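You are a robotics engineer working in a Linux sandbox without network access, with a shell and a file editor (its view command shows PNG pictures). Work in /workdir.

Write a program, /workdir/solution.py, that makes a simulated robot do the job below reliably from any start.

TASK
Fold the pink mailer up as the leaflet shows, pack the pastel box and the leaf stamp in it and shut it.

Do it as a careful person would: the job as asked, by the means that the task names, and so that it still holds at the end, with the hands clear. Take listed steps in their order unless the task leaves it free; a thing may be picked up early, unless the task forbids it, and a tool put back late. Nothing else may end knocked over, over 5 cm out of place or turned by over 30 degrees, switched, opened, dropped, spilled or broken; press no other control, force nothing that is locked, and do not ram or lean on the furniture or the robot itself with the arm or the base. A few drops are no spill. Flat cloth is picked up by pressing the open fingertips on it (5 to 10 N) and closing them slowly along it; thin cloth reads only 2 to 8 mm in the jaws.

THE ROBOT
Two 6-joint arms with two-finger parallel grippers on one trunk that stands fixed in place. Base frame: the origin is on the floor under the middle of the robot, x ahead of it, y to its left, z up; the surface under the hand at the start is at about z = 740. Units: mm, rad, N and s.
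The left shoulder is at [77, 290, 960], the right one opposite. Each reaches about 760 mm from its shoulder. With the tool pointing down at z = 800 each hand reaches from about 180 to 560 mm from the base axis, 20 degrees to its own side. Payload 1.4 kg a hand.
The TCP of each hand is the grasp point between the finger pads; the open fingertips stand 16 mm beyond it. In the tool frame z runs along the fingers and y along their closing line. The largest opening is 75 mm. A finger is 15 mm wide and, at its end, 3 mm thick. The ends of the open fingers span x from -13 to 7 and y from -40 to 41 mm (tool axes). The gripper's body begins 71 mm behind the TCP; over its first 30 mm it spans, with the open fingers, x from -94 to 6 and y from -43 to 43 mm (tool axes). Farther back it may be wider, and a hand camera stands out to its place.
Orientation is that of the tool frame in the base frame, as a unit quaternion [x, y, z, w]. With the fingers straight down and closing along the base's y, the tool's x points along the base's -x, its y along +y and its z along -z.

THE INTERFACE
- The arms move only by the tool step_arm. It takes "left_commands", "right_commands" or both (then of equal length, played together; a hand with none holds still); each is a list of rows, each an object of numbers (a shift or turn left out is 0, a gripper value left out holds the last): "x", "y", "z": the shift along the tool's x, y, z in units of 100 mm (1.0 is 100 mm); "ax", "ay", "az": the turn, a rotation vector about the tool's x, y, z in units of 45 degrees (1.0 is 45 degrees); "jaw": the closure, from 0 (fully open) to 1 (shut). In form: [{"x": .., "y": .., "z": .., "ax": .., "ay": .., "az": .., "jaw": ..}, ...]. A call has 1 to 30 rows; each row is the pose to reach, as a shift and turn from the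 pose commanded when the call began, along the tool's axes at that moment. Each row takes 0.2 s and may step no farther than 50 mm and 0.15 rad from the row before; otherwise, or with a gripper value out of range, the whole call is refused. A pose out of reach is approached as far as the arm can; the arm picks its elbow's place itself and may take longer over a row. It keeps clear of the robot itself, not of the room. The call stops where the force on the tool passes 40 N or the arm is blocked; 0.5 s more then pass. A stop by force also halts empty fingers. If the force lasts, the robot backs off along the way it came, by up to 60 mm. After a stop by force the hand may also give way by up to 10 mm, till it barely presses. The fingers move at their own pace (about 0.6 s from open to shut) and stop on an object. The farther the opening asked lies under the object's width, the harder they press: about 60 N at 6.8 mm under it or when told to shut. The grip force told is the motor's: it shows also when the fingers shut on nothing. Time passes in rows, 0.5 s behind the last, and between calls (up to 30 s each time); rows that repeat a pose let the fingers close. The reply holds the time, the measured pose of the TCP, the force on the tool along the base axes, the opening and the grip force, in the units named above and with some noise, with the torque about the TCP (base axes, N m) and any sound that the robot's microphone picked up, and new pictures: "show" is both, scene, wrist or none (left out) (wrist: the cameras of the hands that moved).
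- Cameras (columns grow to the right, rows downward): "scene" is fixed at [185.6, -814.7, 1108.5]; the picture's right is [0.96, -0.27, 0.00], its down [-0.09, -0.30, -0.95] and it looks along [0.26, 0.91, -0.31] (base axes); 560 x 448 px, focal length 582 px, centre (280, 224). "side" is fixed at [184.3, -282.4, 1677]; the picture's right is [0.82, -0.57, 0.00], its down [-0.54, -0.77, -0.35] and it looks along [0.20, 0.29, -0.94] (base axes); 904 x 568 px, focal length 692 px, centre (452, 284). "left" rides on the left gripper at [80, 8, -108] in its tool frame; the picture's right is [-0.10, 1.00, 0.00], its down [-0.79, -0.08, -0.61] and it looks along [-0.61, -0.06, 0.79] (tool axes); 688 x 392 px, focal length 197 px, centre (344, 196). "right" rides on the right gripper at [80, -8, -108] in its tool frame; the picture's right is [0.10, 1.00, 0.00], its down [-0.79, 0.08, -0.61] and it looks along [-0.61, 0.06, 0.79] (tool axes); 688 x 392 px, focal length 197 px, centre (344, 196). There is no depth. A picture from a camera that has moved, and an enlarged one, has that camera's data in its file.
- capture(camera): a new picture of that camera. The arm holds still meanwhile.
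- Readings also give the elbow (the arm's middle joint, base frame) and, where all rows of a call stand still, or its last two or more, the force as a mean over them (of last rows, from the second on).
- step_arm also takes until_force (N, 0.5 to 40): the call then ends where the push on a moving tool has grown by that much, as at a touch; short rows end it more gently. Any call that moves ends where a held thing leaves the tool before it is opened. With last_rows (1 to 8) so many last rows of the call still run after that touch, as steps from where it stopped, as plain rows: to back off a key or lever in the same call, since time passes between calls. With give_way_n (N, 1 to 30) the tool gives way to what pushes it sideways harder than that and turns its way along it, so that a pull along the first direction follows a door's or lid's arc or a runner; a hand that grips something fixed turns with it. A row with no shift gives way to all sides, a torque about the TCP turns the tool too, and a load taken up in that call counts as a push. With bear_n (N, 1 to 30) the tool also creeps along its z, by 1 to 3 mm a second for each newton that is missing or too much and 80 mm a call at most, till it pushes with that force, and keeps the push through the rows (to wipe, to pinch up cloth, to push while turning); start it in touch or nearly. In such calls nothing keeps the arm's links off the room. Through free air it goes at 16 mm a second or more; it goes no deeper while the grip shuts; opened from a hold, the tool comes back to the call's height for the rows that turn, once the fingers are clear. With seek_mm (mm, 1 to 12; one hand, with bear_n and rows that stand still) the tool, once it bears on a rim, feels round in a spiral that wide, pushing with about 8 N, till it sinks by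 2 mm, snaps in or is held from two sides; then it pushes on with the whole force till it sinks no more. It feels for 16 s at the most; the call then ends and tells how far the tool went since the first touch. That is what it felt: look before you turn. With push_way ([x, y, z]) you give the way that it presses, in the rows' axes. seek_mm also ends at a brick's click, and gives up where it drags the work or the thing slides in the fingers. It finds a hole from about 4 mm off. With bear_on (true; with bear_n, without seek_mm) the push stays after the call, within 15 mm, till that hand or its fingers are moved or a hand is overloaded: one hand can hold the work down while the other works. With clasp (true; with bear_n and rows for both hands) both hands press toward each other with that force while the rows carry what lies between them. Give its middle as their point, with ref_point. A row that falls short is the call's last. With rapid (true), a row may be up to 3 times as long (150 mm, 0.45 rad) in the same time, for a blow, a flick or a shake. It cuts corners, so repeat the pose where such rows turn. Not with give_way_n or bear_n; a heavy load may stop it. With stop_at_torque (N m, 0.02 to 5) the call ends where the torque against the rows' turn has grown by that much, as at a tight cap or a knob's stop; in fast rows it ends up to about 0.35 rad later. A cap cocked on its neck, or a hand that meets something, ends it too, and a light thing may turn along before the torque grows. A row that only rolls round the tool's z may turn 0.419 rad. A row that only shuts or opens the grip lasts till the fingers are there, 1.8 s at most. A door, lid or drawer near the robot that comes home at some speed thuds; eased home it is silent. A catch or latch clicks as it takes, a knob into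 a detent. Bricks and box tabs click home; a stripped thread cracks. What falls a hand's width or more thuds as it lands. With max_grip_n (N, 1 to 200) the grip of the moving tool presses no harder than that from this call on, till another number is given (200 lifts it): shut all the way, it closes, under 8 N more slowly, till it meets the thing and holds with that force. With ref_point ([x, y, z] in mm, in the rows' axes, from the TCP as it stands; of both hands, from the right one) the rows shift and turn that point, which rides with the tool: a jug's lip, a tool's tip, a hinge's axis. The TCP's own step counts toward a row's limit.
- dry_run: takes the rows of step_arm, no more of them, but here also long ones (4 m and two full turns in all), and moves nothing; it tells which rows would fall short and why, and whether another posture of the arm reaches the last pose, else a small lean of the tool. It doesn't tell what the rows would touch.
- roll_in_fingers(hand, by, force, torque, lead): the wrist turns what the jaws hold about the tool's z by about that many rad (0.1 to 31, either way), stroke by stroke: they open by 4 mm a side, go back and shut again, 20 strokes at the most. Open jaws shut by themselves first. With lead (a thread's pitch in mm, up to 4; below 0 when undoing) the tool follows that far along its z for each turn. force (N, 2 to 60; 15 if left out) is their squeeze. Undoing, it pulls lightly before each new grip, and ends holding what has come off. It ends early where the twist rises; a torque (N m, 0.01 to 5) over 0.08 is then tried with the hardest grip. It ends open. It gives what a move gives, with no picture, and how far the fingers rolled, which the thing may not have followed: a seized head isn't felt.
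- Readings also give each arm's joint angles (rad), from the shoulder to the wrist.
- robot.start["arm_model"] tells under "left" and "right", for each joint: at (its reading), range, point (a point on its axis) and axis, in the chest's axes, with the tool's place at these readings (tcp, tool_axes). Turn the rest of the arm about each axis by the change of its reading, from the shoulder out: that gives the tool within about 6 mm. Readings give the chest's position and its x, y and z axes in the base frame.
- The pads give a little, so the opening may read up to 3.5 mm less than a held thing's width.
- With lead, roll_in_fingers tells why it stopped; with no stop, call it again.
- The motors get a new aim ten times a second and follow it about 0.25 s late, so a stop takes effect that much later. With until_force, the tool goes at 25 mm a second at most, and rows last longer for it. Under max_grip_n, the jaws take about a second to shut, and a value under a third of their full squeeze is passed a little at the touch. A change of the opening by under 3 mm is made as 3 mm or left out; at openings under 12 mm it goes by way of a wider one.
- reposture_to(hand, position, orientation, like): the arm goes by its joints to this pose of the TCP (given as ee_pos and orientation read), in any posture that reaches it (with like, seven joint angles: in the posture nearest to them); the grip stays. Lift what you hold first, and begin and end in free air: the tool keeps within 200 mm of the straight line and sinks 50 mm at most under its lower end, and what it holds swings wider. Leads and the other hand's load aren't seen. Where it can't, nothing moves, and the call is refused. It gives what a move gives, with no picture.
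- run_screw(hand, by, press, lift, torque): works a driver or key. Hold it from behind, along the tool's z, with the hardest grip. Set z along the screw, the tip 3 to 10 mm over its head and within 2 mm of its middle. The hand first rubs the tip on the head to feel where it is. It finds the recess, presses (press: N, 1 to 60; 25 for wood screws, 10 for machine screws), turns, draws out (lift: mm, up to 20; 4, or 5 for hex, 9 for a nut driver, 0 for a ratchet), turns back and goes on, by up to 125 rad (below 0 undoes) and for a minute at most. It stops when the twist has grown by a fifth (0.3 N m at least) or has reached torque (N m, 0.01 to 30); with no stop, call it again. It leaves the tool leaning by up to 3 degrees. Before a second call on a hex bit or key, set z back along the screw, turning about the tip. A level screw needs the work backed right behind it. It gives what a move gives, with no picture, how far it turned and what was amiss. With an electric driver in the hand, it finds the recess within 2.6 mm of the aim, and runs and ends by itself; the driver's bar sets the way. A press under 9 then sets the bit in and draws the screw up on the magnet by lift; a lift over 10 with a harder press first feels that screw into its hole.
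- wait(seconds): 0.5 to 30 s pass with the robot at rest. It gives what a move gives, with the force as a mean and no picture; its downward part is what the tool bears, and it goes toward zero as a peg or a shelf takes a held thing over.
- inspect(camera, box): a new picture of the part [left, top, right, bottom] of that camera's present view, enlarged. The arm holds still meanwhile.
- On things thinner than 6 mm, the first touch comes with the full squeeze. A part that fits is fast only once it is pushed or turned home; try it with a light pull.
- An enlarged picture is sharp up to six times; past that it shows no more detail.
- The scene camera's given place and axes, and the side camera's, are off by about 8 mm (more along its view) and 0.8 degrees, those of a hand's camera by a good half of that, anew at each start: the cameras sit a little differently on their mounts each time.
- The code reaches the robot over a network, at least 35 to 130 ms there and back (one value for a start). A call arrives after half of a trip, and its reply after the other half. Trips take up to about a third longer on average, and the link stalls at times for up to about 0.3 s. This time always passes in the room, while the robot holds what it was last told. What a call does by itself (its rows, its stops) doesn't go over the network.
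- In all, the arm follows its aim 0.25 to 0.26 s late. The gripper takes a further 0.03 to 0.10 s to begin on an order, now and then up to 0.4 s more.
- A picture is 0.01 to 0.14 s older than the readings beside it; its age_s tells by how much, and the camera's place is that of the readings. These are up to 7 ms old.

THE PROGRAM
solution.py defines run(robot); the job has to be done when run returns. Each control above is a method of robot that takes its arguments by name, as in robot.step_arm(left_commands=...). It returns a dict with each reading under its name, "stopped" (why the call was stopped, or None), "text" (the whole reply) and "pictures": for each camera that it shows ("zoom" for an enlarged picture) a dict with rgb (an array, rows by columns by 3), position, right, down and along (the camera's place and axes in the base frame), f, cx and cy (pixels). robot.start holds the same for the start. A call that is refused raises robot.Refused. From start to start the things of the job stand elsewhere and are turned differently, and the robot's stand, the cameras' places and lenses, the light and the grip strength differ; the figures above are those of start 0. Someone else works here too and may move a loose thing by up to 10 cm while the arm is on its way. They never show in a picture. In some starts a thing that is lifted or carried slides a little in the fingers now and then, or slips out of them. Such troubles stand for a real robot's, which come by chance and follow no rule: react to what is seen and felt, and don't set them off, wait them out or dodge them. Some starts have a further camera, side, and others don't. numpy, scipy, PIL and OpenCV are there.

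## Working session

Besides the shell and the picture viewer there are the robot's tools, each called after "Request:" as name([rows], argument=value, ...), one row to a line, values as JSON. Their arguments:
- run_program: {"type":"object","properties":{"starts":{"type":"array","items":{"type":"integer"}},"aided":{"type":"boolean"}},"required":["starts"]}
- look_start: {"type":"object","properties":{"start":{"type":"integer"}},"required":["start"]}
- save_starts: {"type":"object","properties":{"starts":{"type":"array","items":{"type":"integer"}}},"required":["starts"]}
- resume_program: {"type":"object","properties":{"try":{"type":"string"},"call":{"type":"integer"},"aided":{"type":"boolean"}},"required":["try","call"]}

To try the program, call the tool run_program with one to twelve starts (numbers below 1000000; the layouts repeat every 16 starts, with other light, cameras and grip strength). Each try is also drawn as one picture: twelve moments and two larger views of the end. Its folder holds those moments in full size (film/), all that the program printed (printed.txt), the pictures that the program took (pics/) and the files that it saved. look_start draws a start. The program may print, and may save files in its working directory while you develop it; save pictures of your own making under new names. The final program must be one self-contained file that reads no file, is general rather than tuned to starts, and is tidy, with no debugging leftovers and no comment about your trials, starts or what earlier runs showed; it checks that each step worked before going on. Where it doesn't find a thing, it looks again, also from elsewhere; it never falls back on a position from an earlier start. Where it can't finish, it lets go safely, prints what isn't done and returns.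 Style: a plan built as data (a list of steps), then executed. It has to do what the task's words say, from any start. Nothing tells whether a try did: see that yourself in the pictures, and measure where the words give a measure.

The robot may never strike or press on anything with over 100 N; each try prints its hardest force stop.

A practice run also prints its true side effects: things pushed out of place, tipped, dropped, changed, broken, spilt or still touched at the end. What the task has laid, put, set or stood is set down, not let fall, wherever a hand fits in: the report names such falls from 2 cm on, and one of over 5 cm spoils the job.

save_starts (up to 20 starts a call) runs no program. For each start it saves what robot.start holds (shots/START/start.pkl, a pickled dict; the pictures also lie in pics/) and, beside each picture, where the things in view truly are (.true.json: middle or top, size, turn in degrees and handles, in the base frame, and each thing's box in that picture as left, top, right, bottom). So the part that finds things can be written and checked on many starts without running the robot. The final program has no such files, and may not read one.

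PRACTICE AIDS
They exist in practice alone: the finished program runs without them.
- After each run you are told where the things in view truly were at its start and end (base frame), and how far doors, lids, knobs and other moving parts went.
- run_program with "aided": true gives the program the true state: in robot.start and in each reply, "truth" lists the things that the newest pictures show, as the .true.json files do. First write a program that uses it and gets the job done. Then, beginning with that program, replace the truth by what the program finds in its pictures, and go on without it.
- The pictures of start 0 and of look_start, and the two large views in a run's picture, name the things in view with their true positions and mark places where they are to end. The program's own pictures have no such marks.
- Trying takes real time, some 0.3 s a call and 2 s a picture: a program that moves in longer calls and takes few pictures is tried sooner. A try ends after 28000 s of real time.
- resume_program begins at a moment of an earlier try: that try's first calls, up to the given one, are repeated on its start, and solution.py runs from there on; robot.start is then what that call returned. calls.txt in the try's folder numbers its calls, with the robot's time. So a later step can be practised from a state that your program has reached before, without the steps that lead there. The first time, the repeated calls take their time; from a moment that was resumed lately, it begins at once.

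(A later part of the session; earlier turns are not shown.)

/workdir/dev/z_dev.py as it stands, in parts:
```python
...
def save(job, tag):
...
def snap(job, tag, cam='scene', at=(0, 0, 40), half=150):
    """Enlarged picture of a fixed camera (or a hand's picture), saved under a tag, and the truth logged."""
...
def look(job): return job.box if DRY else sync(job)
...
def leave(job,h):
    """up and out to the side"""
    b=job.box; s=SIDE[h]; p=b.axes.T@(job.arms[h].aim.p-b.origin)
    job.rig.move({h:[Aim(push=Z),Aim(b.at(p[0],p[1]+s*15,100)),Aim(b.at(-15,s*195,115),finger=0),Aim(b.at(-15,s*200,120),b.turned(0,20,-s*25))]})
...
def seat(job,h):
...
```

```bash
cd /workdir; cat dev/z_dev.py; cat ex/40.py; cat dev/e_model.py; cat dev/h_job.py
```

```text
# ======== development harness ========
import pickle, time, os, traceback
from PIL import Image
np.set_printoptions(precision=1, suppress=True, linewidth=220)
LOG = open("log.txt", "w")
def log(*w):
    print(*[round(x, 2) if isinstance(x, float) else x for x in w], file=LOG, flush=True)
Job.note = lambda self, *w: log(f"[{self.rig.n}]", *w)
def _call(self, control, **a):
    self.n += 1
    r = getattr(self.robot, control)(**a)
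    odd = [l for l in r.get('text', '').split('\n') if not l.startswith(('t:', 'left_', 'right_', 'chest', 'truth')) and 'joints allow' not in l]
    if odd and control in ('step_arm', 'reposture_to', 'wait'): log(f'[{self.n}] TEXT', ' / '.join(odd)[:500])
    return r
Rig.n = 0
DRY = False
Rig.call = _call
def save(job, tag):
    r, job.rig.robot = job.rig.robot, None
    rep, job.rig.reply = job.rig.reply, None
    d = dict(job.__dict__); d['rig'] = dict(job.rig.__dict__); d['arms'] = {n: dict(a.__dict__) for n, a in job.arms.items()}
    for a in d['arms'].values(): a['aim'] = astuple(a['aim'])
    d.pop('last',None); d.pop('box',None); d['boxs']=(job.box.pose,job.box.folds) if hasattr(job,'box') else None
    d['rig'].pop('arms'); d['scene'] = {k: v for k, v in job.scene.__dict__.items() if k in ('p', 'R', 'f', 'c', 'rgb', 'camera')}
    pickle.dump(d, open(f"st_{tag}_{job.rig.n}.pkl", "wb"))
    job.rig.robot, job.rig.reply = r, rep
def load(robot, blob):
    import base64, zlib
    d = pickle.loads(zlib.decompress(base64.b64decode(blob)))
    job = Job.__new__(Job); job.__dict__.update(d)
    job.rig = Rig.__new__(Rig); job.rig.__dict__.update(d['rig']); job.rig.robot = robot
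    job.arms = job.rig.arms = {n: Arm(n) for n in SIDE}
    for n in SIDE:
        a = d['arms'][n]; a['aim'] = Aim(*a['aim']) if 'aim' in a else Aim(*a['goal'], a['opening'], np.zeros(3), 0, False)
        job.arms[n].__dict__.update(a)
    if d.get('boxs'): job.box=Mailer(*d['boxs'])
    job.scene = Picture.__new__(Picture); job.scene.__dict__.update(d['scene'])
    return job
SHORT = {'front wall': 'F', 'back wall': 'B', 'lid': 'L', 'tuck flap': 'T', 'front ear': 'fe', 'back ear': 'be', 'outer wall': 'o', 'wall top': 't', 'inner wall': 'i', 'lid wing': 'w'}
SEEN={}
def truth_line(r,full=False):
    out = []
    for t in r.get('truth') or []:
        n = t['name'].replace('pink mailer ', '')
        if 'now' in t:
            k=(n[0] if n.startswith(('left', 'right')) else '')+SHORT[n.replace('left ', '').replace('right ', '')]
            if abs(t['now']-SEEN.get(k,0))>(0.25 if k[1:] in ('i','t') else 0.9) or (full and abs(t['now'])>1): out.append(f"{k}={t['now']:.{1 if k[1:] in ('i','t') else 0}f}"); SEEN[k]=t['now']
        elif n == 'pink mailer':
            x=vec(*t['centre'][:2],t['yaw']+90,t['tilt'])
            if full or np.abs(x-SEEN.get('M',0)).max()>1.2: out.insert(0, 'M%.0f,%.0f,%.0f t%.0f' % tuple(x)); SEEN['M']=x
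    return ' '.join(sorted(out,key=lambda x:(x[0]!='M',x)))
def ints(x): return ','.join(f'{v:.0f}' for v in x).replace('-0','0')
def local(job, name):
    o, a = placed(job.pose); return a.T @ (job.arms[name].tip()[0] - o)
def snap(job, tag, cam='scene', at=(0, 0, 40), half=150):
    """Enlarged picture of a fixed camera (or a hand's picture), saved under a tag, and the truth logged."""
    if cam in SIDE:
        r = job.rig.call('capture', camera=cam); im = r['pictures'][cam]['rgb']
    else:
        P = job.fixed[cam]; d = job.at(*at) - P['position']; z = d @ P['along']
        x = P['cx'] + P['f'] * (d @ P['right']) / z; y = P['cy'] + P['f'] * (d @ P['down']) / z; q = half * P['f'] / z; H, W = P['shape']
        r = job.rig.call('inspect', camera=cam, box=[int(max(0, x - q)), int(max(0, y - q * H / W)), int(min(W, x + q)), int(min(H, y + q * H / W))]); im = r['pictures']['zoom']['rgb']
    Image.fromarray(im).save(f"s{job.rig.n:03d}_{tag}.jpg", quality=92)
    job.note(tag, truth_line(r,True))
def run(robot):
    if RESUME: job = load(robot, RESUME)
    else:
        job = Job(robot)
        job.fixed = {c: {**{k: np.array(v) for k, v in p.items() if k != 'rgb'}, 'shape': p['rgb'].shape[:2]} for c, p in robot.start['pictures'].items() if c not in SIDE}
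    try: experiment(job)
    except Trouble as e: log('TROUBLE',getattr(job,'tag',''),e)
    except Exception: log(traceback.format_exc()[-900:])
def step(job,tag,moves,speed=3,**k):
    job.tag=tag
    r=job.rig.move(moves,speed=speed,**k)
    A=placed(job.pose)[1]; w=[]; job.last=r
    for n in moves:
        a=job.arms[n]; w+=['|',n[0].upper(),ints(flocal(job,n,a.aim.finger)),'m',ints(A.T@job.rig.miss(n)),'f',ints(A.T@a.felt())]+([f'w{a.width:.1f}'] if a.width>0.5 else [])
    job.note(tag,truth_line(r),*w, r.get('sound') or '')
    return r
def zoom(job,tag,name='right',box=(270,130,420,215)):
    r=job.rig.call('inspect',camera=name,box=list(box)); Image.fromarray(r['pictures']['zoom']['rgb']).save(f"s{job.rig.n:03d}_{tag}.jpg",quality=92)
def fpose(p,R,op,sgn,F=None):
    """pose of the hand whose finger on side sgn (tool y) has its pad's end at p"""
    return p-R@vec(0,sgn*op/2,0),R,op,F
def flocal(job,name,sgn):
    o,a=placed(job.pose); p,R=job.arms[name].tip(); return a.T@(p+R@vec(0,sgn*job.arms[name].width/2,0)-o)
def way(job,*v): return placed(job.pose)[1]@vec(*v)
UP=vec(0,0,1)
def lever(job,h,H,o,Lr,roll,angles,grip=8,press=20,d=11,pre=(0,0),tag='',speed=3,phi=3,release=True):
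    """H hinge point (u,v), o outward (u,v)"""
    g=job.rig; A=placed(job.pose)[1]; H=job.at(*H,0); o=A@vec(*o,0); k=np.cross(o,UP)
    R0=job.turned(roll,*pre); fin=-np.sign(R0[:,1]@o)
    pin=H-d*o+UP*(3+tip_depth(R0)-tip_depth(job.turned(roll)))
    def lean(a):
        e=vec(d+Lr*math.cos(a*DEG),Lr*math.sin(a*DEG)-2)
        return rot(k*math.atan2(e[1],e[0]))@R0,np.linalg.norm(e)
    g.move({h:[Aim(pin+UP*60,R0,75,finger=fin),Aim(pin+UP*6)]}); g.settle(h)
    step(job,tag+'down',{h:[Aim(pin,rot(-k*phi*DEG)@R0),Aim(push=-UP*press)]})
    step(job,tag+'shut',{h:Aim(gap=d+Lr,shut=True)},hold=5,max_grip_n=grip)
    for a in angles:
        R,w=lean(a)
        step(job,tag+f'a{a}',{h:Aim(pin,R,w,-UP*press)},speed=speed)
        if job.arms[h].width<Lr-4: break
    if release:
        step(job,tag+'open',{h:Aim(gap=75,shut=False)},hold=3,max_grip_n=200)
        step(job,tag+'off',{h:[Aim(push=np.zeros(3)),Aim(pin+UP*70)]},speed=30)

def sync(job,r=None):
    """aided: take the mailer's state from the truth (kept in the arms' calibrated frame)"""
    r=r or job.rig.reply or job.rig.call('wait',seconds=0.5)
    if not hasattr(job,'box'): job.box=Mailer(job.pose)
    T={t['name']:t for t in r.get('truth') or []}
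    if 'pink mailer' not in T: return job.box
    t=T['pink mailer']; true=vec(*t['centre'][:2],t['yaw']+90)
    piv={k:vec(*T['pink mailer '+k]['pivot'][:2]) for k in ('left inner wall','right inner wall') if 'pink mailer '+k in T}
    folds={n[12:].replace('lid wing','wing').replace(' flap','').replace('front wall','front').replace('back wall','back'):t['now'] for n,t in T.items() if 'now' in t}
    job.pose=true+vec(-2.2,1.7,0.3); job.box=Mailer(job.pose,job.box.folds|folds)
    return job.box

def about(aim,point,axis,angle,turn=None):
    Q=rot(axis*angle*DEG); T=Q if turn is None else rot(axis*turn*DEG)
    return Aim(point+Q@(aim.p-point),T@aim.R)
Z=np.zeros(3)
def look(job): return job.box if DRY else sync(job)
def hold(job,h):
    b=job.box; s=SIDE[h]; R=b.turned(-s*90,0,-s*35)
    step(job,'hold',{h:[Aim(b.at(0,s*140,130),R,60,Z,0),Aim(b.at(0,s*45,100)),Aim(b.at(0,s*45,15)),Aim(b.at(0,s*45,7)),Aim(push=-UP*18)]},speed=25)
def unhold(job,h):
    b=job.box; s=SIDE[h]
    job.rig.move({h:[Aim(push=Z),Aim(b.at(0,s*55,100)),Aim(b.at(-10,s*190,120)),Aim(b.at(-10,s*200,130),b.turned(0,10,-s*25))]})
def ears(job,h):
    s=SIDE[h]; g=job.rig
    T={'back':([0,0,15,45,65,78],[-15,-12,12,20,20,25],[42,42,46,40,32,24]),'front':([60,60,60,60,70,78],[28,26,18,10,0,-8],[15,20,30,33,28,22])}
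    for wall,k in (('back',1),('front',-1)):
        name=f'{h} {wall} ear'; b=look(job)
        def at(e,f=1.3):
            m=b.folded({name:e}); I=lambda x: np.interp(e,[-25,15,55,90,125,155],x); ro,ah,l=map(I,T[wall])
            return Aim(m.at(k*(51.6+13),s*(85+38),-5,name),b.turned(s*ro,ah,-s*l),0,m.way(0,0,f,name),0)
        a=at(min(b.folds[name],0)-20,0)
        step(job,name,{h:[Aim(a.p+b.way(0,s*60,70),a.R,0),Aim(a.p+b.way(0,s*35,5)),a]},speed=30)
        job.box=b.folded({name:55})
        step(job,'fold',{h:[at(e) for e in (-10,15,35,55)]},speed=8)
        job.box=b.folded({name:155})
        step(job,'fold',{h:[at(e) for e in (75,90,110,125,140,155)]},speed=8,hold=12)
        job.box=b.folded({name:88})
        a=at(75,0)
        step(job,'ret',{h:[at(125,0),at(100,0),a,Aim(a.p+b.way(0,s*70,60))]},speed=14)
def leave(job,h):
    """up and out to the side"""
    b=job.box; s=SIDE[h]; p=b.axes.T@(job.arms[h].aim.p-b.origin)
    job.rig.move({h:[Aim(push=Z),Aim(b.at(p[0],p[1]+s*15,100)),Aim(b.at(-15,s*195,115),finger=0),Aim(b.at(-15,s*200,120),b.turned(0,20,-s*25))]})
def hold_strip(job,h):
    b=job.box; s=SIDE[h]
    step(job,'holdS',{h:[Aim(b.at(-5,s*160,80),b.turned(s*90,0,-s*22),68,Z,0),Aim(b.at(-5,s*141,20)),Aim(b.at(-5,s*141,6)),Aim(push=-UP*22)]},speed=25)
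def hold_floor(job,h):
    b=job.box; s=SIDE[h]; R=b.turned(-s*90,8,-s*27)
    step(job,'holdF',{h:[Aim(b.at(-5,s*190,120),R,24,Z,0),Aim(b.at(0,s*45,100)),Aim(b.at(0,s*33,20)),Aim(b.at(0,s*33,7)),Aim(push=-UP*16)]},speed=25)
def rod(job,h,a,f=1):
    b=job.box; s=SIDE[h]; I=lambda *x: np.interp(a,[50,70,90,110,135],x); m=b.folded({'back':a})
    return Aim(m.at(51.6+I(105,115,130,130,120),s*I(70,55,10,-20,-20),-I(10,7,5,4,4),'back'),b.turned(0,I(8,0,0,5,10),-s*I(66,60,42,25,15)),0,m.way(0,0,1,'back')*I(1,2,2,2,2)*f)
def nudge(job,h):
    b=job.box; s=SIDE[h]
    def at(a,f=0,off=4):
        m=b.folded({'front':a}); return Aim(m.at(-(51.6+45),s*65,-off,'front'),b.turned(s*70,8,-s*25),0,m.way(0,0,1,'front')*f)
    a=at(50)
    step(job,'nudgeF',{h:[Aim(a.p+b.way(0,s*90,40),a.R),Aim(a.p+b.way(0,s*40,0)),a,at(75,1),at(93,3)]},speed=20)
    step(job,'ret',{h:[a,Aim(a.p+b.way(0,s*130,50))]},speed=20)
    a=rod(job,h,55,0)
    step(job,'nudgeB',{h:[Aim(b.at(20,s*200,100),a.R),Aim(a.p+b.way(0,s*110,0)),a,rod(job,h,70,0.3),rod(job,h,82,.5),rod(job,h,92,.7)]},speed=20)
    step(job,'ret',{h:[rod(job,h,70,0),a,Aim(a.p+b.way(0,s*110,0)),Aim(b.at(20,s*200,100))]},speed=20)
def pinch_strip(job,h):
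    b=job.box; s=SIDE[h]; g=job.rig; arm=job.arms[h]
    pin=b.at(-24,s*143,3.5)
    def lean(a):
        e=vec(13+59.6*math.cos(a*DEG),59.6*math.sin(a*DEG)-2)
        return rot(b.way(s,0,0)*math.atan2(e[1],e[0]))@b.turned(0,14,0),np.linalg.norm(e)
    R,w=lean(-1); fin=-np.sign(R[:,1]@b.way(0,s,0))
    g.move({h:[Aim(pin+b.way(0,s*20,80),R,75,finger=fin),Aim(pin+UP*8)]}); g.settle(h)
    step(job,'down',{h:[Aim(pin+b.way(0,s*2,0),R,75),Aim(push=-UP*12)]},speed=4)
    step(job,'shut',{h:Aim(pin,gap=w,shut=True)},hold=5,max_grip_n=7)
    step(job,'press',{h:Aim(push=-UP*20)})
    step(job,f'lean',{h:[Aim(pin,*lean(a)) for a in (15,28,38)]},speed=4,hold=12)
    step(job,'open',{h:[Aim(gap=75,shut=False),Aim(),Aim(push=Z),Aim(pin+b.way(0,s*30,60),b.turned(0,14,0))]},max_grip_n=200,speed=12)
def lift_strip(job,h,C=4,top=42):
    b=job.box; s=SIDE[h]; g=job.rig; wall=h+' inner wall'
    R=b.turned(0,6,-s*12); fin=np.sign(R[:,1]@b.way(0,s,0))
    def edge(a,out=0,c=C):
        m=b.folded({h+' outer wall':a})
        return Aim(m.at(-24,s*(215.7+out),1.0,wall),push=m.way(0,-s*c,np.clip(a/5,0,1)*1.0,wall))
    p=edge(0,10).p
    g.move({h:[Aim(p+UP*80,R,60,Z,fin),Aim(p+UP*10)]})
    step(job,'down',{h:Aim(p-UP,push=-UP*4)},speed=5)
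    step(job,'edge',{h:Aim(edge(0).p-UP,push=edge(0).push-UP*3)},speed=3,hold=1)
    for a in (5,15,28,top):
        job.box=b.folded({h+' outer wall':a})
        step(job,f'a{a}',{h:edge(a)},speed=5)
    g.call('wait',seconds=2)
    step(job,'off',{h:[edge(25,0,1),edge(15,20,0)]},speed=10)
def roll_strip(job,h):
    g=job.rig; b=job.box; s=SIDE[h]; wall=h+' inner wall'; far=HAND[-s]
    def state(o,w):
        t=np.interp(w,[0,30,60,90,120,160,180],[0,15,42,65,78,79,75])
        return b.folded({h+' outer wall':o,h+' wall top':t,wall:w-t})
    def at(o,w,rho,lam,f=1,off=2.5,u=-16,ahead=20):
        m=state(o,w)
        return Aim(m.at(u,s*(156.1+rho),-off,wall),b.turned(0,ahead,-s*lam),0,m.way(0,0,f,wall),0)
    a=at(0,0,85,52,f=0,off=-8); c=at(0,0,48,52,f=0,off=-8)
    step(job,'hook',{h:[Aim(a.p+UP*20,a.R,0,Z,0),a,c]},speed=10)
    job.box=state(90,90)
    step(job,'raise',{h:[at(*x) for x in [(25,10,45,52),(50,15,42,50),(75,15,36,45),(89,25,30,45,1.5),(89,58,25,42,2.5),(90,88,22,40,4)]]},speed=8)
    a=at(90,88,50,-36,0,off=3,u=-14)
    g.move({far:[Aim(push=Z),Aim(b.at(-5,-s*40,60)),Aim(b.at(-14,-s*40,100),a.R,0),Aim(a.p+UP*15)]})
    step(job,'take',{far:[a,at(90,105,49,-36,2,u=-14)]},speed=5)
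    R=b.turned(0,20,-s*48); top=b.at(-14,s*82,66.5)
    step(job,'cap',{h:[Aim(job.arms[h].aim.p+UP*8,push=Z),Aim(top+UP*8,R),Aim(top,push=-UP*6)]},speed=5)
    job.box=state(90,160)
    step(job,'w160',{far:[at(90,w,48,-36,2.4,u=-8) for w in (125,145,160)]},speed=6)
    save(job,'w160')
    seat(job,h)
def seat(job,h):
    g=job.rig; b=job.box; s=SIDE[h]; far=HAND[-s]; top=b.at(-32,s*76,66.5)
    R=job.arms[far].aim.R; low=-np.sign(R[:,1]@b.way(0,s,0)); foot=b.at(-6,s*51,5.5)
    step(job,'foot',{far:[Aim(foot+UP*4,R,0,b.way(0,s*1,-1),low),Aim(foot,push=b.way(0,s*1,-6)),Aim(push=-UP*20)]},speed=4,hold=1)
    step(job,'ease',{h:[Aim(job.arms[h].aim.p+UP*8,push=Z),Aim(top+UP*7,b.turned(0,11,-s*58))]},speed=8)
    job.box=b.folded({h+' inner wall':100})
    step(job,f'gap',{far:[Aim(foot,gap=x) for x in (12,17,22,27,32,37,42)]},hold=2)
    step(job,'press',{h:[Aim(top,push=-UP*4),Aim(push=-UP*26)]},hold=1)
    w=job.arms[far].width
    step(job,'relax',{far:[Aim(gap=w-8)]},hold=5,max_grip_n=3)
    step(job,'foff',{far:[Aim(foot,gap=12),Aim(push=Z),Aim(gap=0,finger=0),Aim(b.at(-14,0,50)),Aim(b.at(-14,-s*40,100))]},speed=15,max_grip_n=200)
    job.box=b.folded({h+' wall top':78,h+' inner wall':101})
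    step(job,'noff',{h:[Aim(push=Z),Aim(top+b.way(0,s*20,25))]},speed=10,hold=2)
def click(job,h):
    b=look(job); s=SIDE[h]
    top=b.at(-15,s*82,66.5); R=b.turned(0,20,-s*45)
    step(job,'over',{h:[Aim(top+b.way(0,s*30,40),R,0,Z,0),Aim(top+UP*7)]},speed=20)
    for f in (14,22,30):
        step(job,f'press{f}',{h:[Aim(top,push=-UP*f)]},hold=2)
    job.box=b.folded({h+' wall top':90,h+' inner wall':90})
    step(job,'noff',{h:[Aim(push=Z),Aim(top+b.way(0,s*20,25))]},speed=10,hold=2)

def back_up(job):
    g=job.rig; b=look(job); V=b.way(0,1,0)
    R=b.turned(-90,0,-35); foot=b.at(-51.6,50,3+tip_depth(R)+1)
    g.move({'left':[Aim(foot+vec(0,0,100)+b.way(-10,0,0),R,36,finger=0),Aim(foot+b.way(0,0,6))]})
    step(job,'shut',{'left':[Aim(foot),Aim(gap=3,shut=True)]},hold=5,max_grip_n=40)
    step(job,'pin',{'right':[Aim(b.at(85,-70,70),b.turned(90,-5,36),0),Aim(b.at(76,-50,11),b.turned(90,-17,36)),Aim(b.at(74,-50,6),push=-UP*16)]},speed=25)
    hinge=b.at(51.6,0,1.5); a0=Aim(foot,R)
    arc=lambda *A: [about(a0,hinge,V,a,a*0.12) for a in A]
    step(job,'lift',{'left':arc(15,30,45,60)},speed=10)
    step(job,'lift',{'left':arc(75,90,105)},speed=10)
    snap(job,'lift',half=220)
    g.call('wait',seconds=6)
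    step(job,'ease',{'left':arc(90,75,62)},speed=10)
    step(job,'off',{'right':[Aim(push=Z),Aim(b.at(100,-110,70),b.turned(70,0,45)),Aim(b.at(110,-220,120),b.turned(0,8,55))]},speed=30)
    step(job,'lower',{'left':arc(45,30,15,0)+[Aim(push=-UP*8)]},speed=10)
    ax=b.at(-51.6,0,1.5)
    step(job,'lean',{'left':[about(a0,ax,V,a) for a in (20,35,44)]},speed=6,hold=12)
    step(job,'back',{'left':about(a0,ax,V,-20)},speed=8)
    step(job,'up',{'left':[Aim(gap=36,shut=False),Aim(),Aim(push=Z),Aim(b.at(-85,75,100))]},speed=25,max_grip_n=200); b=look(job)
    if DRY: job.box=b=b.folded({'back':55,'front':65})
    g.move({'left':Aim(b.at(-30,190,120),b.turned(0,10,-25))})
    hold_strip(job,'left'); b=look(job)
    save(job,'b55')
    over_walls(job)
def over_walls(job):
    g=job.rig; b=job.box
    def at(a,f=1,out=0):
        I=lambda *x: np.interp(a,[45,70,85,100,112,122,145],x); m=b.folded({'back':a})
        return Aim(m.at(51.6+I(155,155,150,115,70,46,44),-45-out,-I(22,12,7,6,6,5,3),'back'),b.turned(0,I(8,0,-5,-5,0,0,0),I(66,62,58,52,46,42,30)),0,m.way(0,0,1,'back')*f*I(.5,1,1.2,1.6,2.5,4,4))
    a=at(45,0,120)
    step(job,'rod',{'right':[a,at(45,0)]},speed=20)
    for x in (58,70,85,100,112,122,132):
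        job.box=b.folded({'back':x})
        step(job,f'a{x}',{'right':at(x)},speed=10)
    job.box=b.folded({'back':145})
    step(job,'over',{'right':Aim(at(145).p,at(145).R,push=b.way(-4,0,-13))},speed=4,hold=2)
    snap(job,'over',half=200)
    g.call('wait',seconds=8)
    job.box=b.folded({'back':85})
    def low(a,f,out=0):
        m=b.folded({'back':a}); return Aim(m.at(51.6+46,-45-out,-6,'back'),b.turned(0,-5,45),0,m.way(0,0,f,'back'))
    step(job,'ret',{'right':[at(135,1),at(122,.6),low(100,1),low(85,0),low(68,0),low(68,0,130)]},speed=14)
    b=look(job)
    def face(a,f=1):
        I=lambda *x: np.interp(a,[40,90,120,145],x); m=b.folded({'front':a})
        return Aim(m.at(-51.6-44,-50,-I(6,3,3,3),'front'),b.turned(90,I(12,8,12,14),15),0,m.way(0,0,1,'front')*f*I(0,3,4,4))
    a=face(40,0)
    step(job,'F',{'right':[Aim(b.at(20,-200,130)),Aim(a.p+b.way(-10,-30,80),a.R),a]},speed=25)
    step(job,'F130',{'right':[face(x) for x in (60,75,90,110,130)]},speed=8)
    job.box=b.folded({'front':145})
    step(job,'over',{'right':Aim(face(145).p,push=b.way(6,0,-17))},speed=4,hold=2)
    g.call('wait',seconds=8)
    job.box=b.folded({'front':85})
    step(job,'ret',{'right':[face(135),face(120,.6),face(100,.2),face(85,0),face(65,0),Aim(face(65).p+UP*50),Aim(b.at(-60,-150,110))]},speed=14)
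    look(job); save(job,'fb')
def side_wall(job,h):
    g=job.rig; s=SIDE[h]; b=look(job)
    g.move({h:Aim(b.at(-15,s*220,120),b.turned(0,10,-s*25))})
    lift_strip(job,h); job.box=job.box.folded({h+' outer wall':14}); look(job)
    roll_strip(job,h)
    leave(job,h); leave(job,HAND[-s]); look(job)
def experiment(job):
    g=job.rig; h='left' if g.n<200 else 'right'; b=look(job)
    seat(job,h)
    g.call('wait',seconds=5)
    click(job,h)

# ----------------------------------------------------------------------------------------------
# The mailer as hinged panels
# ----------------------------------------------------------------------------------------------
def mirrored(half):
    return half + [(u, -v) for u, v in half[::-1]]


def list_panels():
    """Name: (parent, a point of the hinge, the way out from it, outline), all as on the flat blank."""
    panels = {
        "floor": (None, (0, 0), (1, 0), mirrored([(-51.6, 88.3), (51.6, 88.3)])),
        "front": ("floor", (-51.6, 0), (-1, 0), mirrored(
            [(-102, 2.5), (-107.2, 9.5), (-112.5, 11), (-112.5, 85.6), (-51.6, 85.6)])),
        "back": ("floor", (51.6, 0), (1, 0), mirrored([(51.6, 85.6), (112.4, 85.6)])),
        "lid": ("back", (112.4, 0), (1, 0), mirrored([(112.4, 78), (212.2, 78)])),
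        "tuck": ("lid", (212.2, 0), (1, 0), mirrored(
            [(212.2, 73), (245, 73), (253.5, 71.3), (260.7, 66.5), (265.5, 59.4), (267.2, 51)]))}
    ear = [(54.8, 85), (54.8, 130), (58, 133), (95, 133), (109, 108), (110.7, 85)]
    for hand, s in SIDE.items():
        for name, parent, v, outline in (
                ("front ear", "front", 85, [(-u, v) for u, v in ear]),
                ("back ear", "back", 85, ear),
                ("wing", "lid", 77, [(115, 77), (116.5, 88), (122, 100), (131, 110), (143, 120),
                                     (157.5, 129.5), (188, 129.5), (206, 77)]),
                ("outer wall", "floor", 88.3, [(-53, 88.3), (-53, 149.3), (53, 149.3), (53, 88.3)]),
                ("wall top", hand + " outer wall", 149.3, [(-49, 149.3), (-49, 156.1), (49, 156.1), (49, 149.3)]),
                ("inner wall", hand + " wall top", 156.1, [(-49, 156.1), (-46, 215.7), (-9.5, 215.7), (-8, 218.5),
                                                           (8, 218.5), (9.5, 215.7), (46, 215.7), (49, 156.1)])):
            panels[f"{hand} {name}"] = (parent, (np.mean(outline, 0)[0], s * v), (0, s),
                                        [(u, s * v) for u, v in outline])
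    return panels


PANELS = list_panels()


class Mailer:
    """Where the mailer stands (x, y, turn) and how far each panel is folded."""

    def __init__(self, pose, folds=None, tilt=0.0):
        """`tilt` tips it up about the foot of its front wall."""
        self.pose = np.array(pose, float)
        self.folds = {name: 0.0 for name in PANELS if name != "floor"} | (folds or {})
        origin, axes = placed(self.pose)
        self.axes = axes @ ry(-tilt * DEG)
        self.origin = origin + (axes - self.axes) @ vec(-53, 0, 0)

    def folded(self, folds):
        return Mailer(self.pose, self.folds | folds)

    def frame(self, name):
        """Shift and turn that take a point of the flat blank to where its panel has it now."""
        parent, hinge, out, _ = PANELS[name]
        if parent is None:
            return self.origin, self.axes
        shift, axes = self.frame(parent)
        pivot, turn = vec(*hinge, CARD / 2), rot(vec(out[1], -out[0], 0) * self.folds[name] * DEG)
        return shift + axes @ (pivot - turn @ pivot), axes @ turn

    def at(self, u, v, z, panel="floor"):
        shift, axes = self.frame(panel)
        return shift + axes @ vec(u, v, z)

    def way(self, u, v, z, panel="floor"):
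        return self.frame(panel)[1] @ vec(u, v, z)

    def turned(self, roll=0.0, ahead=0.0, left=0.0):
        return self.axes @ attitude(roll, ahead, left)

# ----------------------------------------------------------------------------------------------
# The job
# ----------------------------------------------------------------------------------------------
# Looks at the flat blank for the left hand (mirrored for the right one):
# fingertips ahead of, beside and above the blank's middle; roll, tilt ahead, tilt inwards.
SURVEY = [(60, 90, 150, 0, 0, 0), (20, 30, 110, -45, 20, 10), (-10, -10, 130, -90, 5, 25),
          (-20, 60, 70, -100, -10, 5), (30, 20, 120, -125, 15, 10), (90, 30, 80, -20, 25, 30),
          (100, 90, 140, 35, 15, 10), (60, 130, 70, 10, -10, 20), (0, 70, 190, -60, 0, 30)]


class Job:
    def __init__(self, robot):
        self.rig = Rig(robot)
        self.arms = self.rig.arms
        self.casts = {name: colour_cast(data["rgb"]) for name, data in robot.start["pictures"].items()}
        self.scene = robot.start["pictures"]["scene"]
        self.scene = Picture(self.scene, self.casts["scene"], "scene")
        self.pose = None

    # ---- looking ------------------------------------------------------------------------------
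    def picture(self, camera, around=None, radius=0.0):
        """A new picture with its camera's calibrated pose, enlarged around a point if given."""
        if around is None:
            data = self.rig.call("capture", camera=camera)["pictures"][camera]
        else:
            x, y = self.scene.project(around)
            r = radius * self.scene.f / np.linalg.norm(around - self.scene.p)
            rows, columns = self.scene.rgb.shape[:2]
            box = np.clip([x - r, y - 0.8 * r, x + r, y + 0.8 * r], 0, [columns, rows] * 2)
            data = self.rig.call("inspect", camera=camera, box=[int(v) for v in box])["pictures"]["zoom"]
        picture = Picture(data, self.casts[camera], camera)
        if camera in self.arms:
            arm = self.arms[camera]
            place, axes = LENS[camera]
            arm.q = inverse(arm.side, picture.p - picture.R @ axes.T @ place, picture.R @ axes.T)
            picture.p, picture.R = arm.lens_at(arm.q, arm.way, arm.errors)
        else:
            picture.p, picture.R = self.scene.p, self.scene.R
        return picture

    def rest_pose(self, name):
        side = SIDE[name]
        return Aim(vec(290, side * 330, 1000), attitude(-side * 30, 15), 0.0, np.zeros(3), 0, False)

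    def rest(self, *names):
        self.rig.move({n: self.rest_pose(n) for n in names or SIDE}, speed=40)

    def calibrate(self):
        for name in SIDE:
            self.rig.anchor(name)
        self.rest()
        pose, share = find_blank([self.picture("scene")])
        views = []
        for name, side in SIDE.items():
            arm, lags = self.arms[name], []
            for ahead, beside, above, roll, forth, inwards in SURVEY:
                R = attitude(side * roll, forth, -side * inwards)
                p = vec(max(pose[0] + ahead, 300), pose[1] + side * beside, TABLE + above)
                while arm.room(p, R) < 0.08:
                    p += 0.1 * (vec(330, side * 170, p[2]) - p)
                    R = R @ rot(0.05 * rotvec(R.T @ attitude(-side * 40, 10, -side * 10)))
                self.rig.move({name: Aim(p, R)}, speed=40)
                picture = self.picture(name)
                seen = camera_on_blank(picture, pose)
                lags.append((arm.way.copy(), arm.lag()))
                if seen:
                    views.append((name, arm.q, arm.way.copy(), *seen))
            arm.learn_friction(*map(np.array, zip(*lags)))
            self.note("friction", arm.friction / DEG * 10, arm.droop / DEG * 10)
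            self.rest(name)
        self.pose, misfit = fit_arms(self.arms, pose, views, {}, [])
        self.note("pose", self.pose, misfit, *[a.errors for a in self.arms.values()])
        picture = self.picture("scene", vec(self.pose[0] + 50, self.pose[1], TABLE), 290)
        on_blank = camera_on_blank(picture, pose)
        rays, touches = {}, []
        for name, side in SIDE.items():
            arm = self.arms[name]
            arm.recentre()
            R = attitude(-side * 45, 8, -side * 8)
            spot = max((self.at(u, v, 0) for u in (-30, 0, 30) for v in (0, side * 40, side * 110)),
                       key=lambda p: min(arm.room(p, R), 0.3) - 0.001 * np.linalg.norm(p - self.at(0, 0, 0)))
            self.rig.move({name: [Aim(spot + vec(0, 0, 90), R), Aim(spot + vec(0, 0, 25))]})
            data = self.rig.call("inspect", camera=name, box=[290, 150, 400, 215])["pictures"]["zoom"]
            ray = fingertip_ray(Picture(data, self.casts[name], name), name)
            if ray is not None:
                rays[name] = ray
            self.rig.move({name: Aim(spot + vec(0, 0, -9))}, speed=6)
            seen = camera_on_blank(self.picture(name), self.pose)
            self.note("touch", name, ray, arm.tip()[0] - spot, seen is not None)
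            touches.append((name, arm.q, arm.way.copy()))
            if seen:
                views.append((name, arm.q, arm.way.copy(), *seen))
            self.rig.move({name: [Aim(spot + vec(0, 0, 90)), self.rest_pose(name)]}, speed=40)
        self.pose, misfit = fit_arms(self.arms, self.pose, views, rays, touches)
        self.note("pose", self.pose, misfit, *[a.errors for a in self.arms.values()])
        origin, axes = placed(self.pose)
        self.scene.p, self.scene.R = origin + axes @ on_blank[0], axes @ on_blank[1]
        for arm in self.arms.values():
            arm.recentre()

    def note(self, *words):
        pass

    def at(self, u, v, z):
        origin, axes = placed(self.pose)
        return origin + axes @ vec(u, v, z)

    def turned(self, roll=0.0, ahead=0.0, left=0.0):
        return rz(self.pose[2] * DEG) @ attitude(roll, ahead, left)
```

```bash
cd /workdir; cat dev/c_pic.py dev/d_flat.py; cat build.py lg tools/dry.py tools/opt.py tools/show.py
```

```text
# ----------------------------------------------------------------------------------------------
# Pictures
# ----------------------------------------------------------------------------------------------
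PINK, GREEN = vec(0.35, 0.0), vec(-0.13, -0.21)     # log(R/G), log(B/G) in neutral light


def sample(image, xy):
    return cv2.remap(image, xy[..., 0].astype(np.float32), xy[..., 1].astype(np.float32),
                     cv2.INTER_LINEAR, borderMode=cv2.BORDER_CONSTANT, borderValue=0)


def chroma(rgb):
    logs = np.log(rgb + 4)
    return logs[..., [0, 2]] - logs[..., 1:2]


def colour_cast(rgb):
    """The shift of chroma that best explains a picture as pink card on the green top."""
    smooth = cv2.GaussianBlur(rgb.astype(np.float32), (0, 0), 1.2)
    ab = chroma(smooth)[(smooth.max(-1) > 50) & (smooth.max(-1) < 245)]
    counts = np.histogram2d(ab[:, 0], ab[:, 1], 200, [[-1, 1], [-1, 1]])[0].astype(np.float32)
    counts = cv2.GaussianBlur(counts, (0, 0), 1.5)
    shifts = np.stack(np.meshgrid(np.arange(-0.2, 0.3, 0.005), np.arange(-0.2, 0.2, 0.005)), -1)
    score = np.prod([sample(counts, (shifts + c)[..., ::-1] * 100 + 99.5) + 1
                     for c in (PINK, GREEN)], axis=0)
    return shifts.reshape(-1, 2)[score.argmax()]


class Picture:
    """A picture with its camera's pose, and masks of what is pink card and green top."""

    def __init__(self, data, cast, camera):
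        self.camera, self.rgb = camera, data["rgb"]
        self.p = np.array(data["position"], float)
        U, _, V = np.linalg.svd(np.array([data["right"], data["down"], data["along"]], float).T)
        self.R, self.f, self.c = U @ V, data["f"], vec(data["cx"], data["cy"]) - 0.5
        self.smooth = cv2.GaussianBlur(self.rgb.astype(np.float32), (0, 0), 0.7)
        self.smooth *= np.exp(-vec(cast[0], 0, cast[1])).astype(np.float32)
        self.ab, self.light = chroma(self.smooth), self.smooth.max(-1)
        a, b = self.ab[..., 0], self.ab[..., 1]
        self.pink = (a > 0.2) & (a < 0.8) & (np.abs(b) < 0.14) & (self.light > 35)
        self.green = (a < -0.02) & (a > -0.3) & (b < -0.09) & (b > -0.35) & (self.light > 20)

    def project(self, X, p=None, R=None):
        Y = (X - (self.p if p is None else p)) @ (self.R if R is None else R)
        return self.c + self.f * Y[..., :2] / np.maximum(Y[..., 2:], 1)

    def on_plane(self, xy, z):
        rays = np.concatenate([(xy - self.c) / self.f, np.ones(xy.shape[:-1] + (1,))], -1) @ self.R.T
        return self.p + rays * ((z - self.p[2]) / rays[..., 2:])

    def from_above(self, image, corner, size, step, z):
        """`image` laid on the plane at height z: rows go along x and columns along y."""
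        x, y = np.meshgrid(corner[0] + step * np.arange(size[0]),
                           corner[1] + step * np.arange(size[1]), indexing="ij")
        X = np.stack([x, y, np.full_like(x, z, float)], -1)
        xy = np.where(((X - self.p) @ self.R[:, 2] > 5)[..., None], self.project(X), -9)
        return sample(image.astype(np.float32), np.clip(xy, -9, 3000))

    def rims(self, xy, normal, reach):
        """Along each normal, the offset (px) of the nearest step from pink out to green."""
        t = np.arange(-reach - 3, reach + 3.01, 0.5)
        line = np.clip(xy[:, None] + normal[:, None] * t[None, :, None], -9, 3000)
        pink, green = (sample(m.astype(np.float32), line) > 0.5 for m in (self.pink, self.green))
        red = sample(self.smooth[..., 0] - 1.05 * self.smooth[..., 1], line)
        slope, t = red[:, 5:-7] - red[:, 7:-5], t[6:-6]
        score = slope * (pink[:, :-12] & green[:, 12:]) * (1 - 0.5 * np.abs(t) / (reach + 1))
        return peak(score, slope, t)


def peak(score, curve, t):
    """Per row: where (in t) the score is highest, refined on the curve, and whether it is > 0."""
    i, k = np.arange(len(score)), score.argmax(1)
    before, after = curve[i, np.maximum(k - 1, 0)], curve[i, np.minimum(k + 1, len(t) - 1)]
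    bend = np.minimum(before - 2 * curve[i, k] + after, -1e-6)
    return t[k] + (t[1] - t[0]) * np.clip(0.5 * (before - after) / bend, -1, 1), score[i, k] > 0


def along_edges(outline, step=4.0, spare=1.5):
    """Points along a closed outline, with the direction of their edge."""
    points, ways = [], []
    for a, b in zip(outline, np.roll(outline, -1, 0)):
        length = np.linalg.norm(b - a)
        if length > 2 * spare + 1:
            n = max(1, int(length / step))
            for t in (np.arange(n) + 0.5) / n:
                points.append(a + (b - a) * (spare + t * (length - 2 * spare)) / length)
                ways.append((b - a) / length)
    return np.array(points), np.array(ways)


# ----------------------------------------------------------------------------------------------
# The flat blank: finding it, and calibrating the cameras and the arms on its outline
# ----------------------------------------------------------------------------------------------
# The mailer's frame: origin on the table under the middle of its floor, u to the lid, v to the left.
CARD = 3.0
HALF_OUTLINE = [
    (-101.7, 0), (-103.2, 5.5), (-107.2, 9.5), (-112.5, 11), (-112.5, 85.6), (-110.7, 85.6),
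    (-109, 108), (-95, 133), (-58, 133), (-54.8, 130), (-54.8, 92), (-53, 92), (-53, 150.3),
    (-49, 150.3), (-46, 215.7), (-9.5, 215.7), (-8, 218.5), (8, 218.5), (9.5, 215.7), (46, 215.7),
    (49, 150.3), (53, 150.3), (53, 92), (54.8, 92), (54.8, 130), (58, 133), (95, 133), (109, 108),
    (110.7, 85.6), (112.7, 85.6), (112.7, 78), (115, 78), (116.5, 88), (122, 100), (131, 110),
    (143, 120), (157.5, 129.5), (188, 129.5), (206, 78), (212.7, 78), (212.7, 73), (245, 73),
    (253.5, 71.3), (260.7, 66.5), (265.5, 59.4), (267.2, 51)]
OUTLINE = np.array(HALF_OUTLINE + [(u, -v) for u, v in HALF_OUTLINE[:0:-1]])
RIM, RIM_WAY = along_edges(OUTLINE)
MAP_CORNER, MAP_STEP, MAP_SIZE = (-100, -700), 4.0, (300, 350)


def find_blank(pictures, near=None):
    """Rough pose (x, y, turn) of the flat blank, and the share of it that was seen to fit."""
    votes = sum(p.from_above(p.pink * 1.0 - p.green, MAP_CORNER, MAP_SIZE, MAP_STEP, TABLE + CARD)
                for p in pictures).clip(-1, 1)
    best = (-1, None)
    for turn in np.arange(-90, 91, 3) if near is None else near[2] + np.arange(-12, 13, 2):
        shape = np.zeros((151, 151), np.float32)
        corners = OUTLINE @ rz(turn * DEG)[:2, :2].T / MAP_STEP + 75
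        cv2.fillPoly(shape, [np.int32(np.round(corners[:, ::-1]))], 1)
        ring = cv2.dilate(shape, np.ones((11, 11))) - shape
        score = cv2.filter2D(votes, -1, shape - ring, borderType=cv2.BORDER_CONSTANT)
        score /= shape.sum() + ring.sum()
        i, j = np.unravel_index(score.argmax(), score.shape)
        if score[i, j] > best[0]:
            best = score[i, j], vec(MAP_CORNER[0] + i * MAP_STEP, MAP_CORNER[1] + j * MAP_STEP, turn)
    return best[1], best[0]


def fit_camera(picture, pose, reaches=(25, 15, 8, 5, 3, 3)):
    """The camera pose that lays the outline of the flat blank (at `pose`) on the picture.
    Returns place, axes, the weight matrix of the fit and the number of points that agree."""
    turn = rz(pose[2] * DEG)
    X = np.c_[RIM, np.zeros(len(RIM))] @ turn.T + vec(pose[0], pose[1], 0)
    way = np.c_[RIM_WAY, np.zeros(len(RIM))] @ turn.T
    out = np.cross([0, 0, 1], way)
    p, R = picture.p, picture.R
    for reach in reaches:
        X[:, 2] = TABLE + np.where(((p - X) * out).sum(1) > 0, 0.3, CARD - 0.3)
        xy = picture.project(X, p, R)
        normal = unit(picture.project(X + way, p, R) - xy) @ [[0, -1], [1, 0]]
        normal *= np.sign(((picture.project(X + out, p, R) - xy) * normal).sum(1))[:, None]
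        offset, seen = picture.rims(xy, normal, reach)
        seen &= (X - p) @ R[:, 2] > 20
        if seen.sum() < 30:
            return p, R, np.zeros((6, 6)), 0
        found = (xy + normal * offset[:, None])[seen]

        def gaps(d):
            return ((picture.project(X[seen], p + d[:3], rot(d[3:] * DEG) @ R) - found)
                    * normal[seen]).sum(1)

        for _ in range(4):
            r = gaps(np.zeros(6))
            J = np.array([gaps(0.01 * e) - r for e in np.eye(6)]).T / 0.01
            weight = 1 / (1 + (r / max(0.5, reach / 4)) ** 2)
            H = J.T @ (J * weight[:, None])
            d = -np.linalg.solve(H + 0.01 * np.eye(6), J.T @ (weight * r))
            p, R = p + d[:3], rot(d[3:] * DEG) @ R
    return p, R, H, int((np.abs(r) < 1).sum())


def placed(pose):
    """Origin and axes of the mailer's frame at a pose (x, y, turn)."""
    return vec(pose[0], pose[1], TABLE), rz(pose[2] * DEG)


def camera_on_blank(picture, near):
    """The camera's place and axes in the frame of the flat blank, or None."""
    pose, share = find_blank([picture], near)
    if share < 0.2:
        return None
    p, R, weights, agree = fit_camera(picture, pose)
    if agree < 90 or np.linalg.eigvalsh(weights)[0] < (0.1 if picture.camera in SIDE else 0):
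        return None
    origin, axes = placed(pose)
    return axes.T @ (p - origin), axes.T @ R


def fingertip_ray(picture, name):
    """The direction (camera axes) of the shut fingers' tip, from an enlarged picture of it over
    the card; None if it isn't clear."""
    axes = LENS[name][1]
    red = cv2.GaussianBlur(picture.smooth[..., 0] - picture.smooth[..., 1], (0, 0), 1.2)
    card, finger = cv2.dilate(red, np.ones((17, 17))), cv2.erode(red, np.ones((17, 17)))
    dark = (red < 15) | ((finger < 15) & (red < (card + finger) / 2))
    dark = cv2.morphologyEx((dark & ~picture.green).astype(np.uint8), cv2.MORPH_OPEN, np.ones((7, 7)))
    count, labels, stats, _ = cv2.connectedComponentsWithStats(dark)
    if count < 2:
        return None
    y, x = np.nonzero(labels == 1 + stats[1:, cv2.CC_STAT_AREA].argmax())
    rays = np.c_[(np.c_[x, y] - picture.c) / picture.f, np.ones(len(x))] @ axes.T
    outward, across = (rays[:, :2] / rays[:, 2:]).T
    cap = across[outward > outward.max() - 0.012]
    if not 0.02 < np.ptp(cap) < 0.06:
        return None
    return unit(axes.T @ vec(outward.max(), cap.mean(), 1))


def fit_arms(arms, pose, views, rays, touches):
    """Both arms' errors and the blank's pose, from views (hand, joints, way, camera place, axes),
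    fingertip rays by hand, and touches on the card (hand, joints, way).
    Returns the pose and each view's misfit at the fingertips (mm)."""
    def errors(x, name):
        return x[3:].reshape(2, -1)[0 if name == "left" else 1]

    def view_gaps(x):
        origin, axes = placed(x[:3])
        rows = []
        for name, q, way, p, R in views:
            place, lens = LENS[name]
            p0, R0 = arms[name].lens_at(q, way, errors(x, name))
            at_tip = origin + axes @ p - p0 + (axes @ R - R0) @ lens.T @ (TCP_TO_TIP - place)
            rows.append(np.r_[at_tip / 0.5, rotvec(axes @ R @ R0.T) / (0.12 * DEG)])
        return np.array(rows)

    def gaps(x):
        rows = [view_gaps(x).ravel(), x[3:] / np.tile(Arm.SPREAD, 2)]
        for name, ray in rays.items():
            e, (place, lens) = errors(x, name), LENS[name]
            rows.append(np.cross(rot(e[14:17] * DEG) @ lens @ ray, TIP_CORNER - place - e[11:14]) / 0.2)
        for name, q, way in touches:
            p, R = arms[name].tip_at(q, way, errors(x, name))
            rows.append([(p[2] - tip_depth(R) - TABLE - CARD) / 0.15])
        return np.concatenate(rows)

    x = least_squares(gaps, np.r_[pose, arms["left"].errors, arms["right"].errors], max_nfev=8).x
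    x = least_squares(gaps, x, loss="soft_l1", f_scale=2.0, max_nfev=15).x
    for name, arm in arms.items():
        arm.errors = errors(x, name)
    return x[:3], 0.5 * np.linalg.norm(view_gaps(x)[:, :3], axis=1)


#!/usr/bin/env python3
"""build.py experiment.py [state.pkl]"""
import sys,glob,base64,zlib
src=''.join(open(f).read() for f in sorted(glob.glob('dev/[a-y]_*.py')))
blob=repr(base64.b64encode(zlib.compress(open(sys.argv[2],'rb').read())).decode()) if len(sys.argv)>2 else 'None'
open('solution.py','w').write(src+open('dev/z_dev.py').read()+open(sys.argv[1]).read()+f'\nRESUME={blob}\n')
compile(open('solution.py').read(),'s','exec')
#!/bin/bash
d=$(ls -d runs/* | sort | tail -1); cut -c1-${1:-200} $d/log.txt | sed -E 's/\[ +/[/g; s/  +/ /g' ; echo $d
"""Runs solution.py (with RESUME state) on a kinematic mock; prints clearances per tagged step. args: -v"""
import os,sys,numpy as np
sys.path.append('/workdir/tools'); from shape import *
from scipy.spatial import cKDTree
os.makedirs('/tmp/dry',exist_ok=True); src=open('/workdir/solution.py').read(); os.chdir('/tmp/dry')
import types; M=types.ModuleType('sol'); sys.modules['sol']=M; exec(src,M.__dict__)
class Mock:
    start=None
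    def __init__(s): s.job=None
    def reply(s,**k):
        r=dict(stopped=None,text='',truth=[])
        for n,a in s.job.arms.items():
            r[n+'_joint angles']=np.insert(a.wanted+a.way*M.PLAY,2,0); r[n+'_gripper_width']=a.aim.gap; r[n+'_ft_force']=-a.aim.push; r[n+'_gripper_force']=0
        r.update(k); return r
    def step_arm(s,**k): return s.reply()
    reposture_to=wait=dry_run=step_arm
    def pic(s,c):
        a=s.job.arms.get(c)
        if a: p,R=M.forward(a.side,a.wanted); p,R=p+R@M.LENS[c][0],R@M.LENS[c][1]
        else: p,R=s.job.scene.p,s.job.scene.R
        return dict(rgb=np.zeros((392,688,3),np.uint8),position=p,right=R[:,0],down=R[:,1],along=R[:,2],f=197,cx=344,cy=196)
    def capture(s,camera): return s.reply(pictures={camera:s.pic(camera)})
    def inspect(s,camera,box): return s.reply(pictures={'zoom':s.pic(camera)})
m=Mock(); job=M.load(m,M.RESUME); m.job=job; M.DRY=True
REC={n:[] for n in M.SIDE}; cmd=M.Arm.command; mv=M.Rig.move; V='-v' in sys.argv; LAST={}
def command(a,aim):
    r=cmd(a,aim); REC[a.name].append((aim,a.wanted)); return r
M.Arm.command=command
def geo(n,aim,q):
    H=hand_points(aim.gap); return H,aim.middle()+H@aim.R.T,*arm_balls(M,M.SIDE[n],q)
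def move(g,paths,*a,**k):
    for n in REC: REC[n].clear()
    r=mv(g,paths,*a,**k); N=max(map(len,REC.values())); hh=bm=tb=999; room=(9,)
    for i in sorted(set(range(0,N,2))|{N-1}):
        G={}
        for n in REC:
            aim,q=REC[n][i] if REC[n] else (g.arms[n].aim,g.arms[n].wanted); G[n]=H,P,C,R=geo(n,aim,q)
            if REC[n]:
                bm=min(bm,beam(P).min(),(beam(C)-R)[:3].min()); tb=min(tb,P[H[:,2]<-25,2].min()-740,(C[:,2]-R).min()-740)
                mg=np.minimum(q-M.JOINT_LOW,M.JOINT_HIGH-q); mg[2]=min(mg[2],q[2]-.4); room=min(room,(round(mg.min(),2),n[0]+str(mg.argmin()+1)))
        (_,P,C,R),(_,P2,C2,R2)=G.values(); t,t2=cKDTree(P),cKDTree(P2)
        hh=min(hh,t.query(P2)[0].min(),(t.query(C2)[0]-R2).min(),(t2.query(C)[0]-R).min(),(np.linalg.norm(C[:,None]-C2,axis=-1)-R[:,None]-R2).min())
    near=''
    if hasattr(job,'box'):
        for n in REC:
            H,P,C,R=G[n]; far=H[:,2]<-20; pg=panel_gap(M,job.box,P[far]); items=' '.join(f"{n[0]}:{p.replace('right ','r').replace('left ','l')}={d:.0f}@d{-H[far][k][2]:.0f}" for p,(d,k) in pg.items() if d<4 and (-H[far][k][2]>30 or n not in paths))
            items+=' '.join(f' {n[0]}W:{p}={d-50:.0f}' for p,(d,k) in panel_gap(M,job.box,C[:3]).items() if d<60)
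            if n in paths or items!=LAST.get(n): near+=items+' '
            LAST[n]=items
        near=near.strip()
    if V or hh<30 or bm<15 or tb<10 or room[0]<0.05 or near:
        print(f"{g.n} {getattr(job,'tag','')}: room {float(room[0])} {room[1]} hands {hh:.0f} beam {bm:.0f} table {tb:.0f} {near}")
    return r
M.Rig.move=move
try: M.experiment(job); print('dry ok',job.rig.n)
except Exception:
    import traceback; print(traceback.format_exc()[-500:]); print(getattr(job,'tag','')); sys.exit(1)
"""offline attitude search. from opt import *"""
import sys,types,glob,itertools,numpy as np
sys.path.append('/workdir/tools'); from shape import *
M=types.ModuleType('sol'); sys.modules['sol']=M
exec(''.join(open(f).read() for f in sorted(glob.glob('/workdir/dev/[a-y]_*.py'))),M.__dict__)
globals().update({k:v for k,v in M.__dict__.items() if not k.startswith('__')})
np.set_printoptions(precision=1,suppress=True,linewidth=200)
ARM={n:M.Arm(n) for n in M.SIDE}
def clear(m,h,p,R,gap=0,skip=(),dmin=15):
    H=hand_points(gap); H=H[H[:,2]<-dmin]; P=p+H@R.T
    pg=panel_gap(M,m,P,skip); out={k:(d,-H[i][2]) for k,(d,i) in pg.items()}
    i=P[:,2].argmin(); out['table']=(P[i,2]-740,-H[i][2])
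    return out
def score(m,h,p,R,gap=0,skip=(),dmin=15):
    room=ARM[h].room(p,R)
    if room<0.1: return -9,room,None
    c=clear(m,h,p,R,gap,skip,dmin); k=min(c,key=lambda k:c[k][0]/min(1,c[k][1]/60))
    return c[k][0]/min(1,c[k][1]/60),room,(k,round(c[k][0]),int(c[k][1]))
def search(m,h,p,make,grid,n=5,**k):
    res=[(score(m,h,p,make(*a),**k),a) for a in itertools.product(*grid)]
    res.sort(key=lambda x:-x[0][0])
    for (s,room,w),a in res[:n]: print('  ',a,round(s,1),round(room,2),w)
import sys,glob,os
sys.path.append('tools'); from mont import mont
# show.py [cols] [width] [pattern] [rundir]
cols=int(sys.argv[1]) if len(sys.argv)>1 else 4; w=int(sys.argv[2]) if len(sys.argv)>2 else 400
pat=sys.argv[3] if len(sys.argv)>3 else 's*.jpg'
d=sys.argv[4] if len(sys.argv)>4 else max(glob.glob('runs/*'),key=lambda x:int(os.path.basename(x).split('_')[0]))
F=sorted(f for p in pat.split(',') for f in glob.glob(d+'/'+p))
mont(F,'v/a.png',cols,w,[os.path.basename(f) for f in F]); print(d,len(F))
```

View /workdir/start0/pics/000_scene.png

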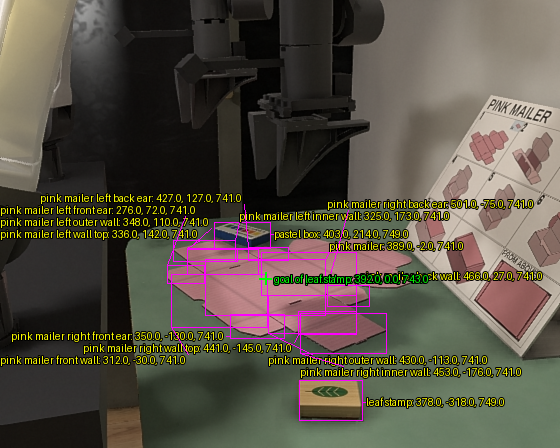

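```bash
cd /workdir; cat > ex/41.py <<'E'
def experiment(job):
    g=job.rig; h='right'; b=look(job)
    seat(job,h)
    leave(job,'right'); leave(job,'left')
    b=look(job); snap(job,'sealed',half=200); snap(job,'sealed2',cam='side',half=200) if 'side' in job.fixed else None
    save(job,'sealed')
E
./build.py ex/41.py runs/057_start3/st_w160_228.pkl && python3 tools/dry.py
```

```text
229 foot: room 1.11 l3 hands 34 beam 88 table 19 l:lid=-1@d66
231 gap: room 1.12 l3 hands 3 beam 87 table 19 l:lid=-1@d78
232 press: room 0.63 r5 hands 2 beam 71 table 72 l:lid=-1@d78 l:rinner wall=1@d21
233 relax: room 1.15 l3 hands 6 beam 87 table 19 l:lid=-1@d78
234 foff: room 0.93 l3 hands 30 beam 86 table 19 
dry ok 239
```

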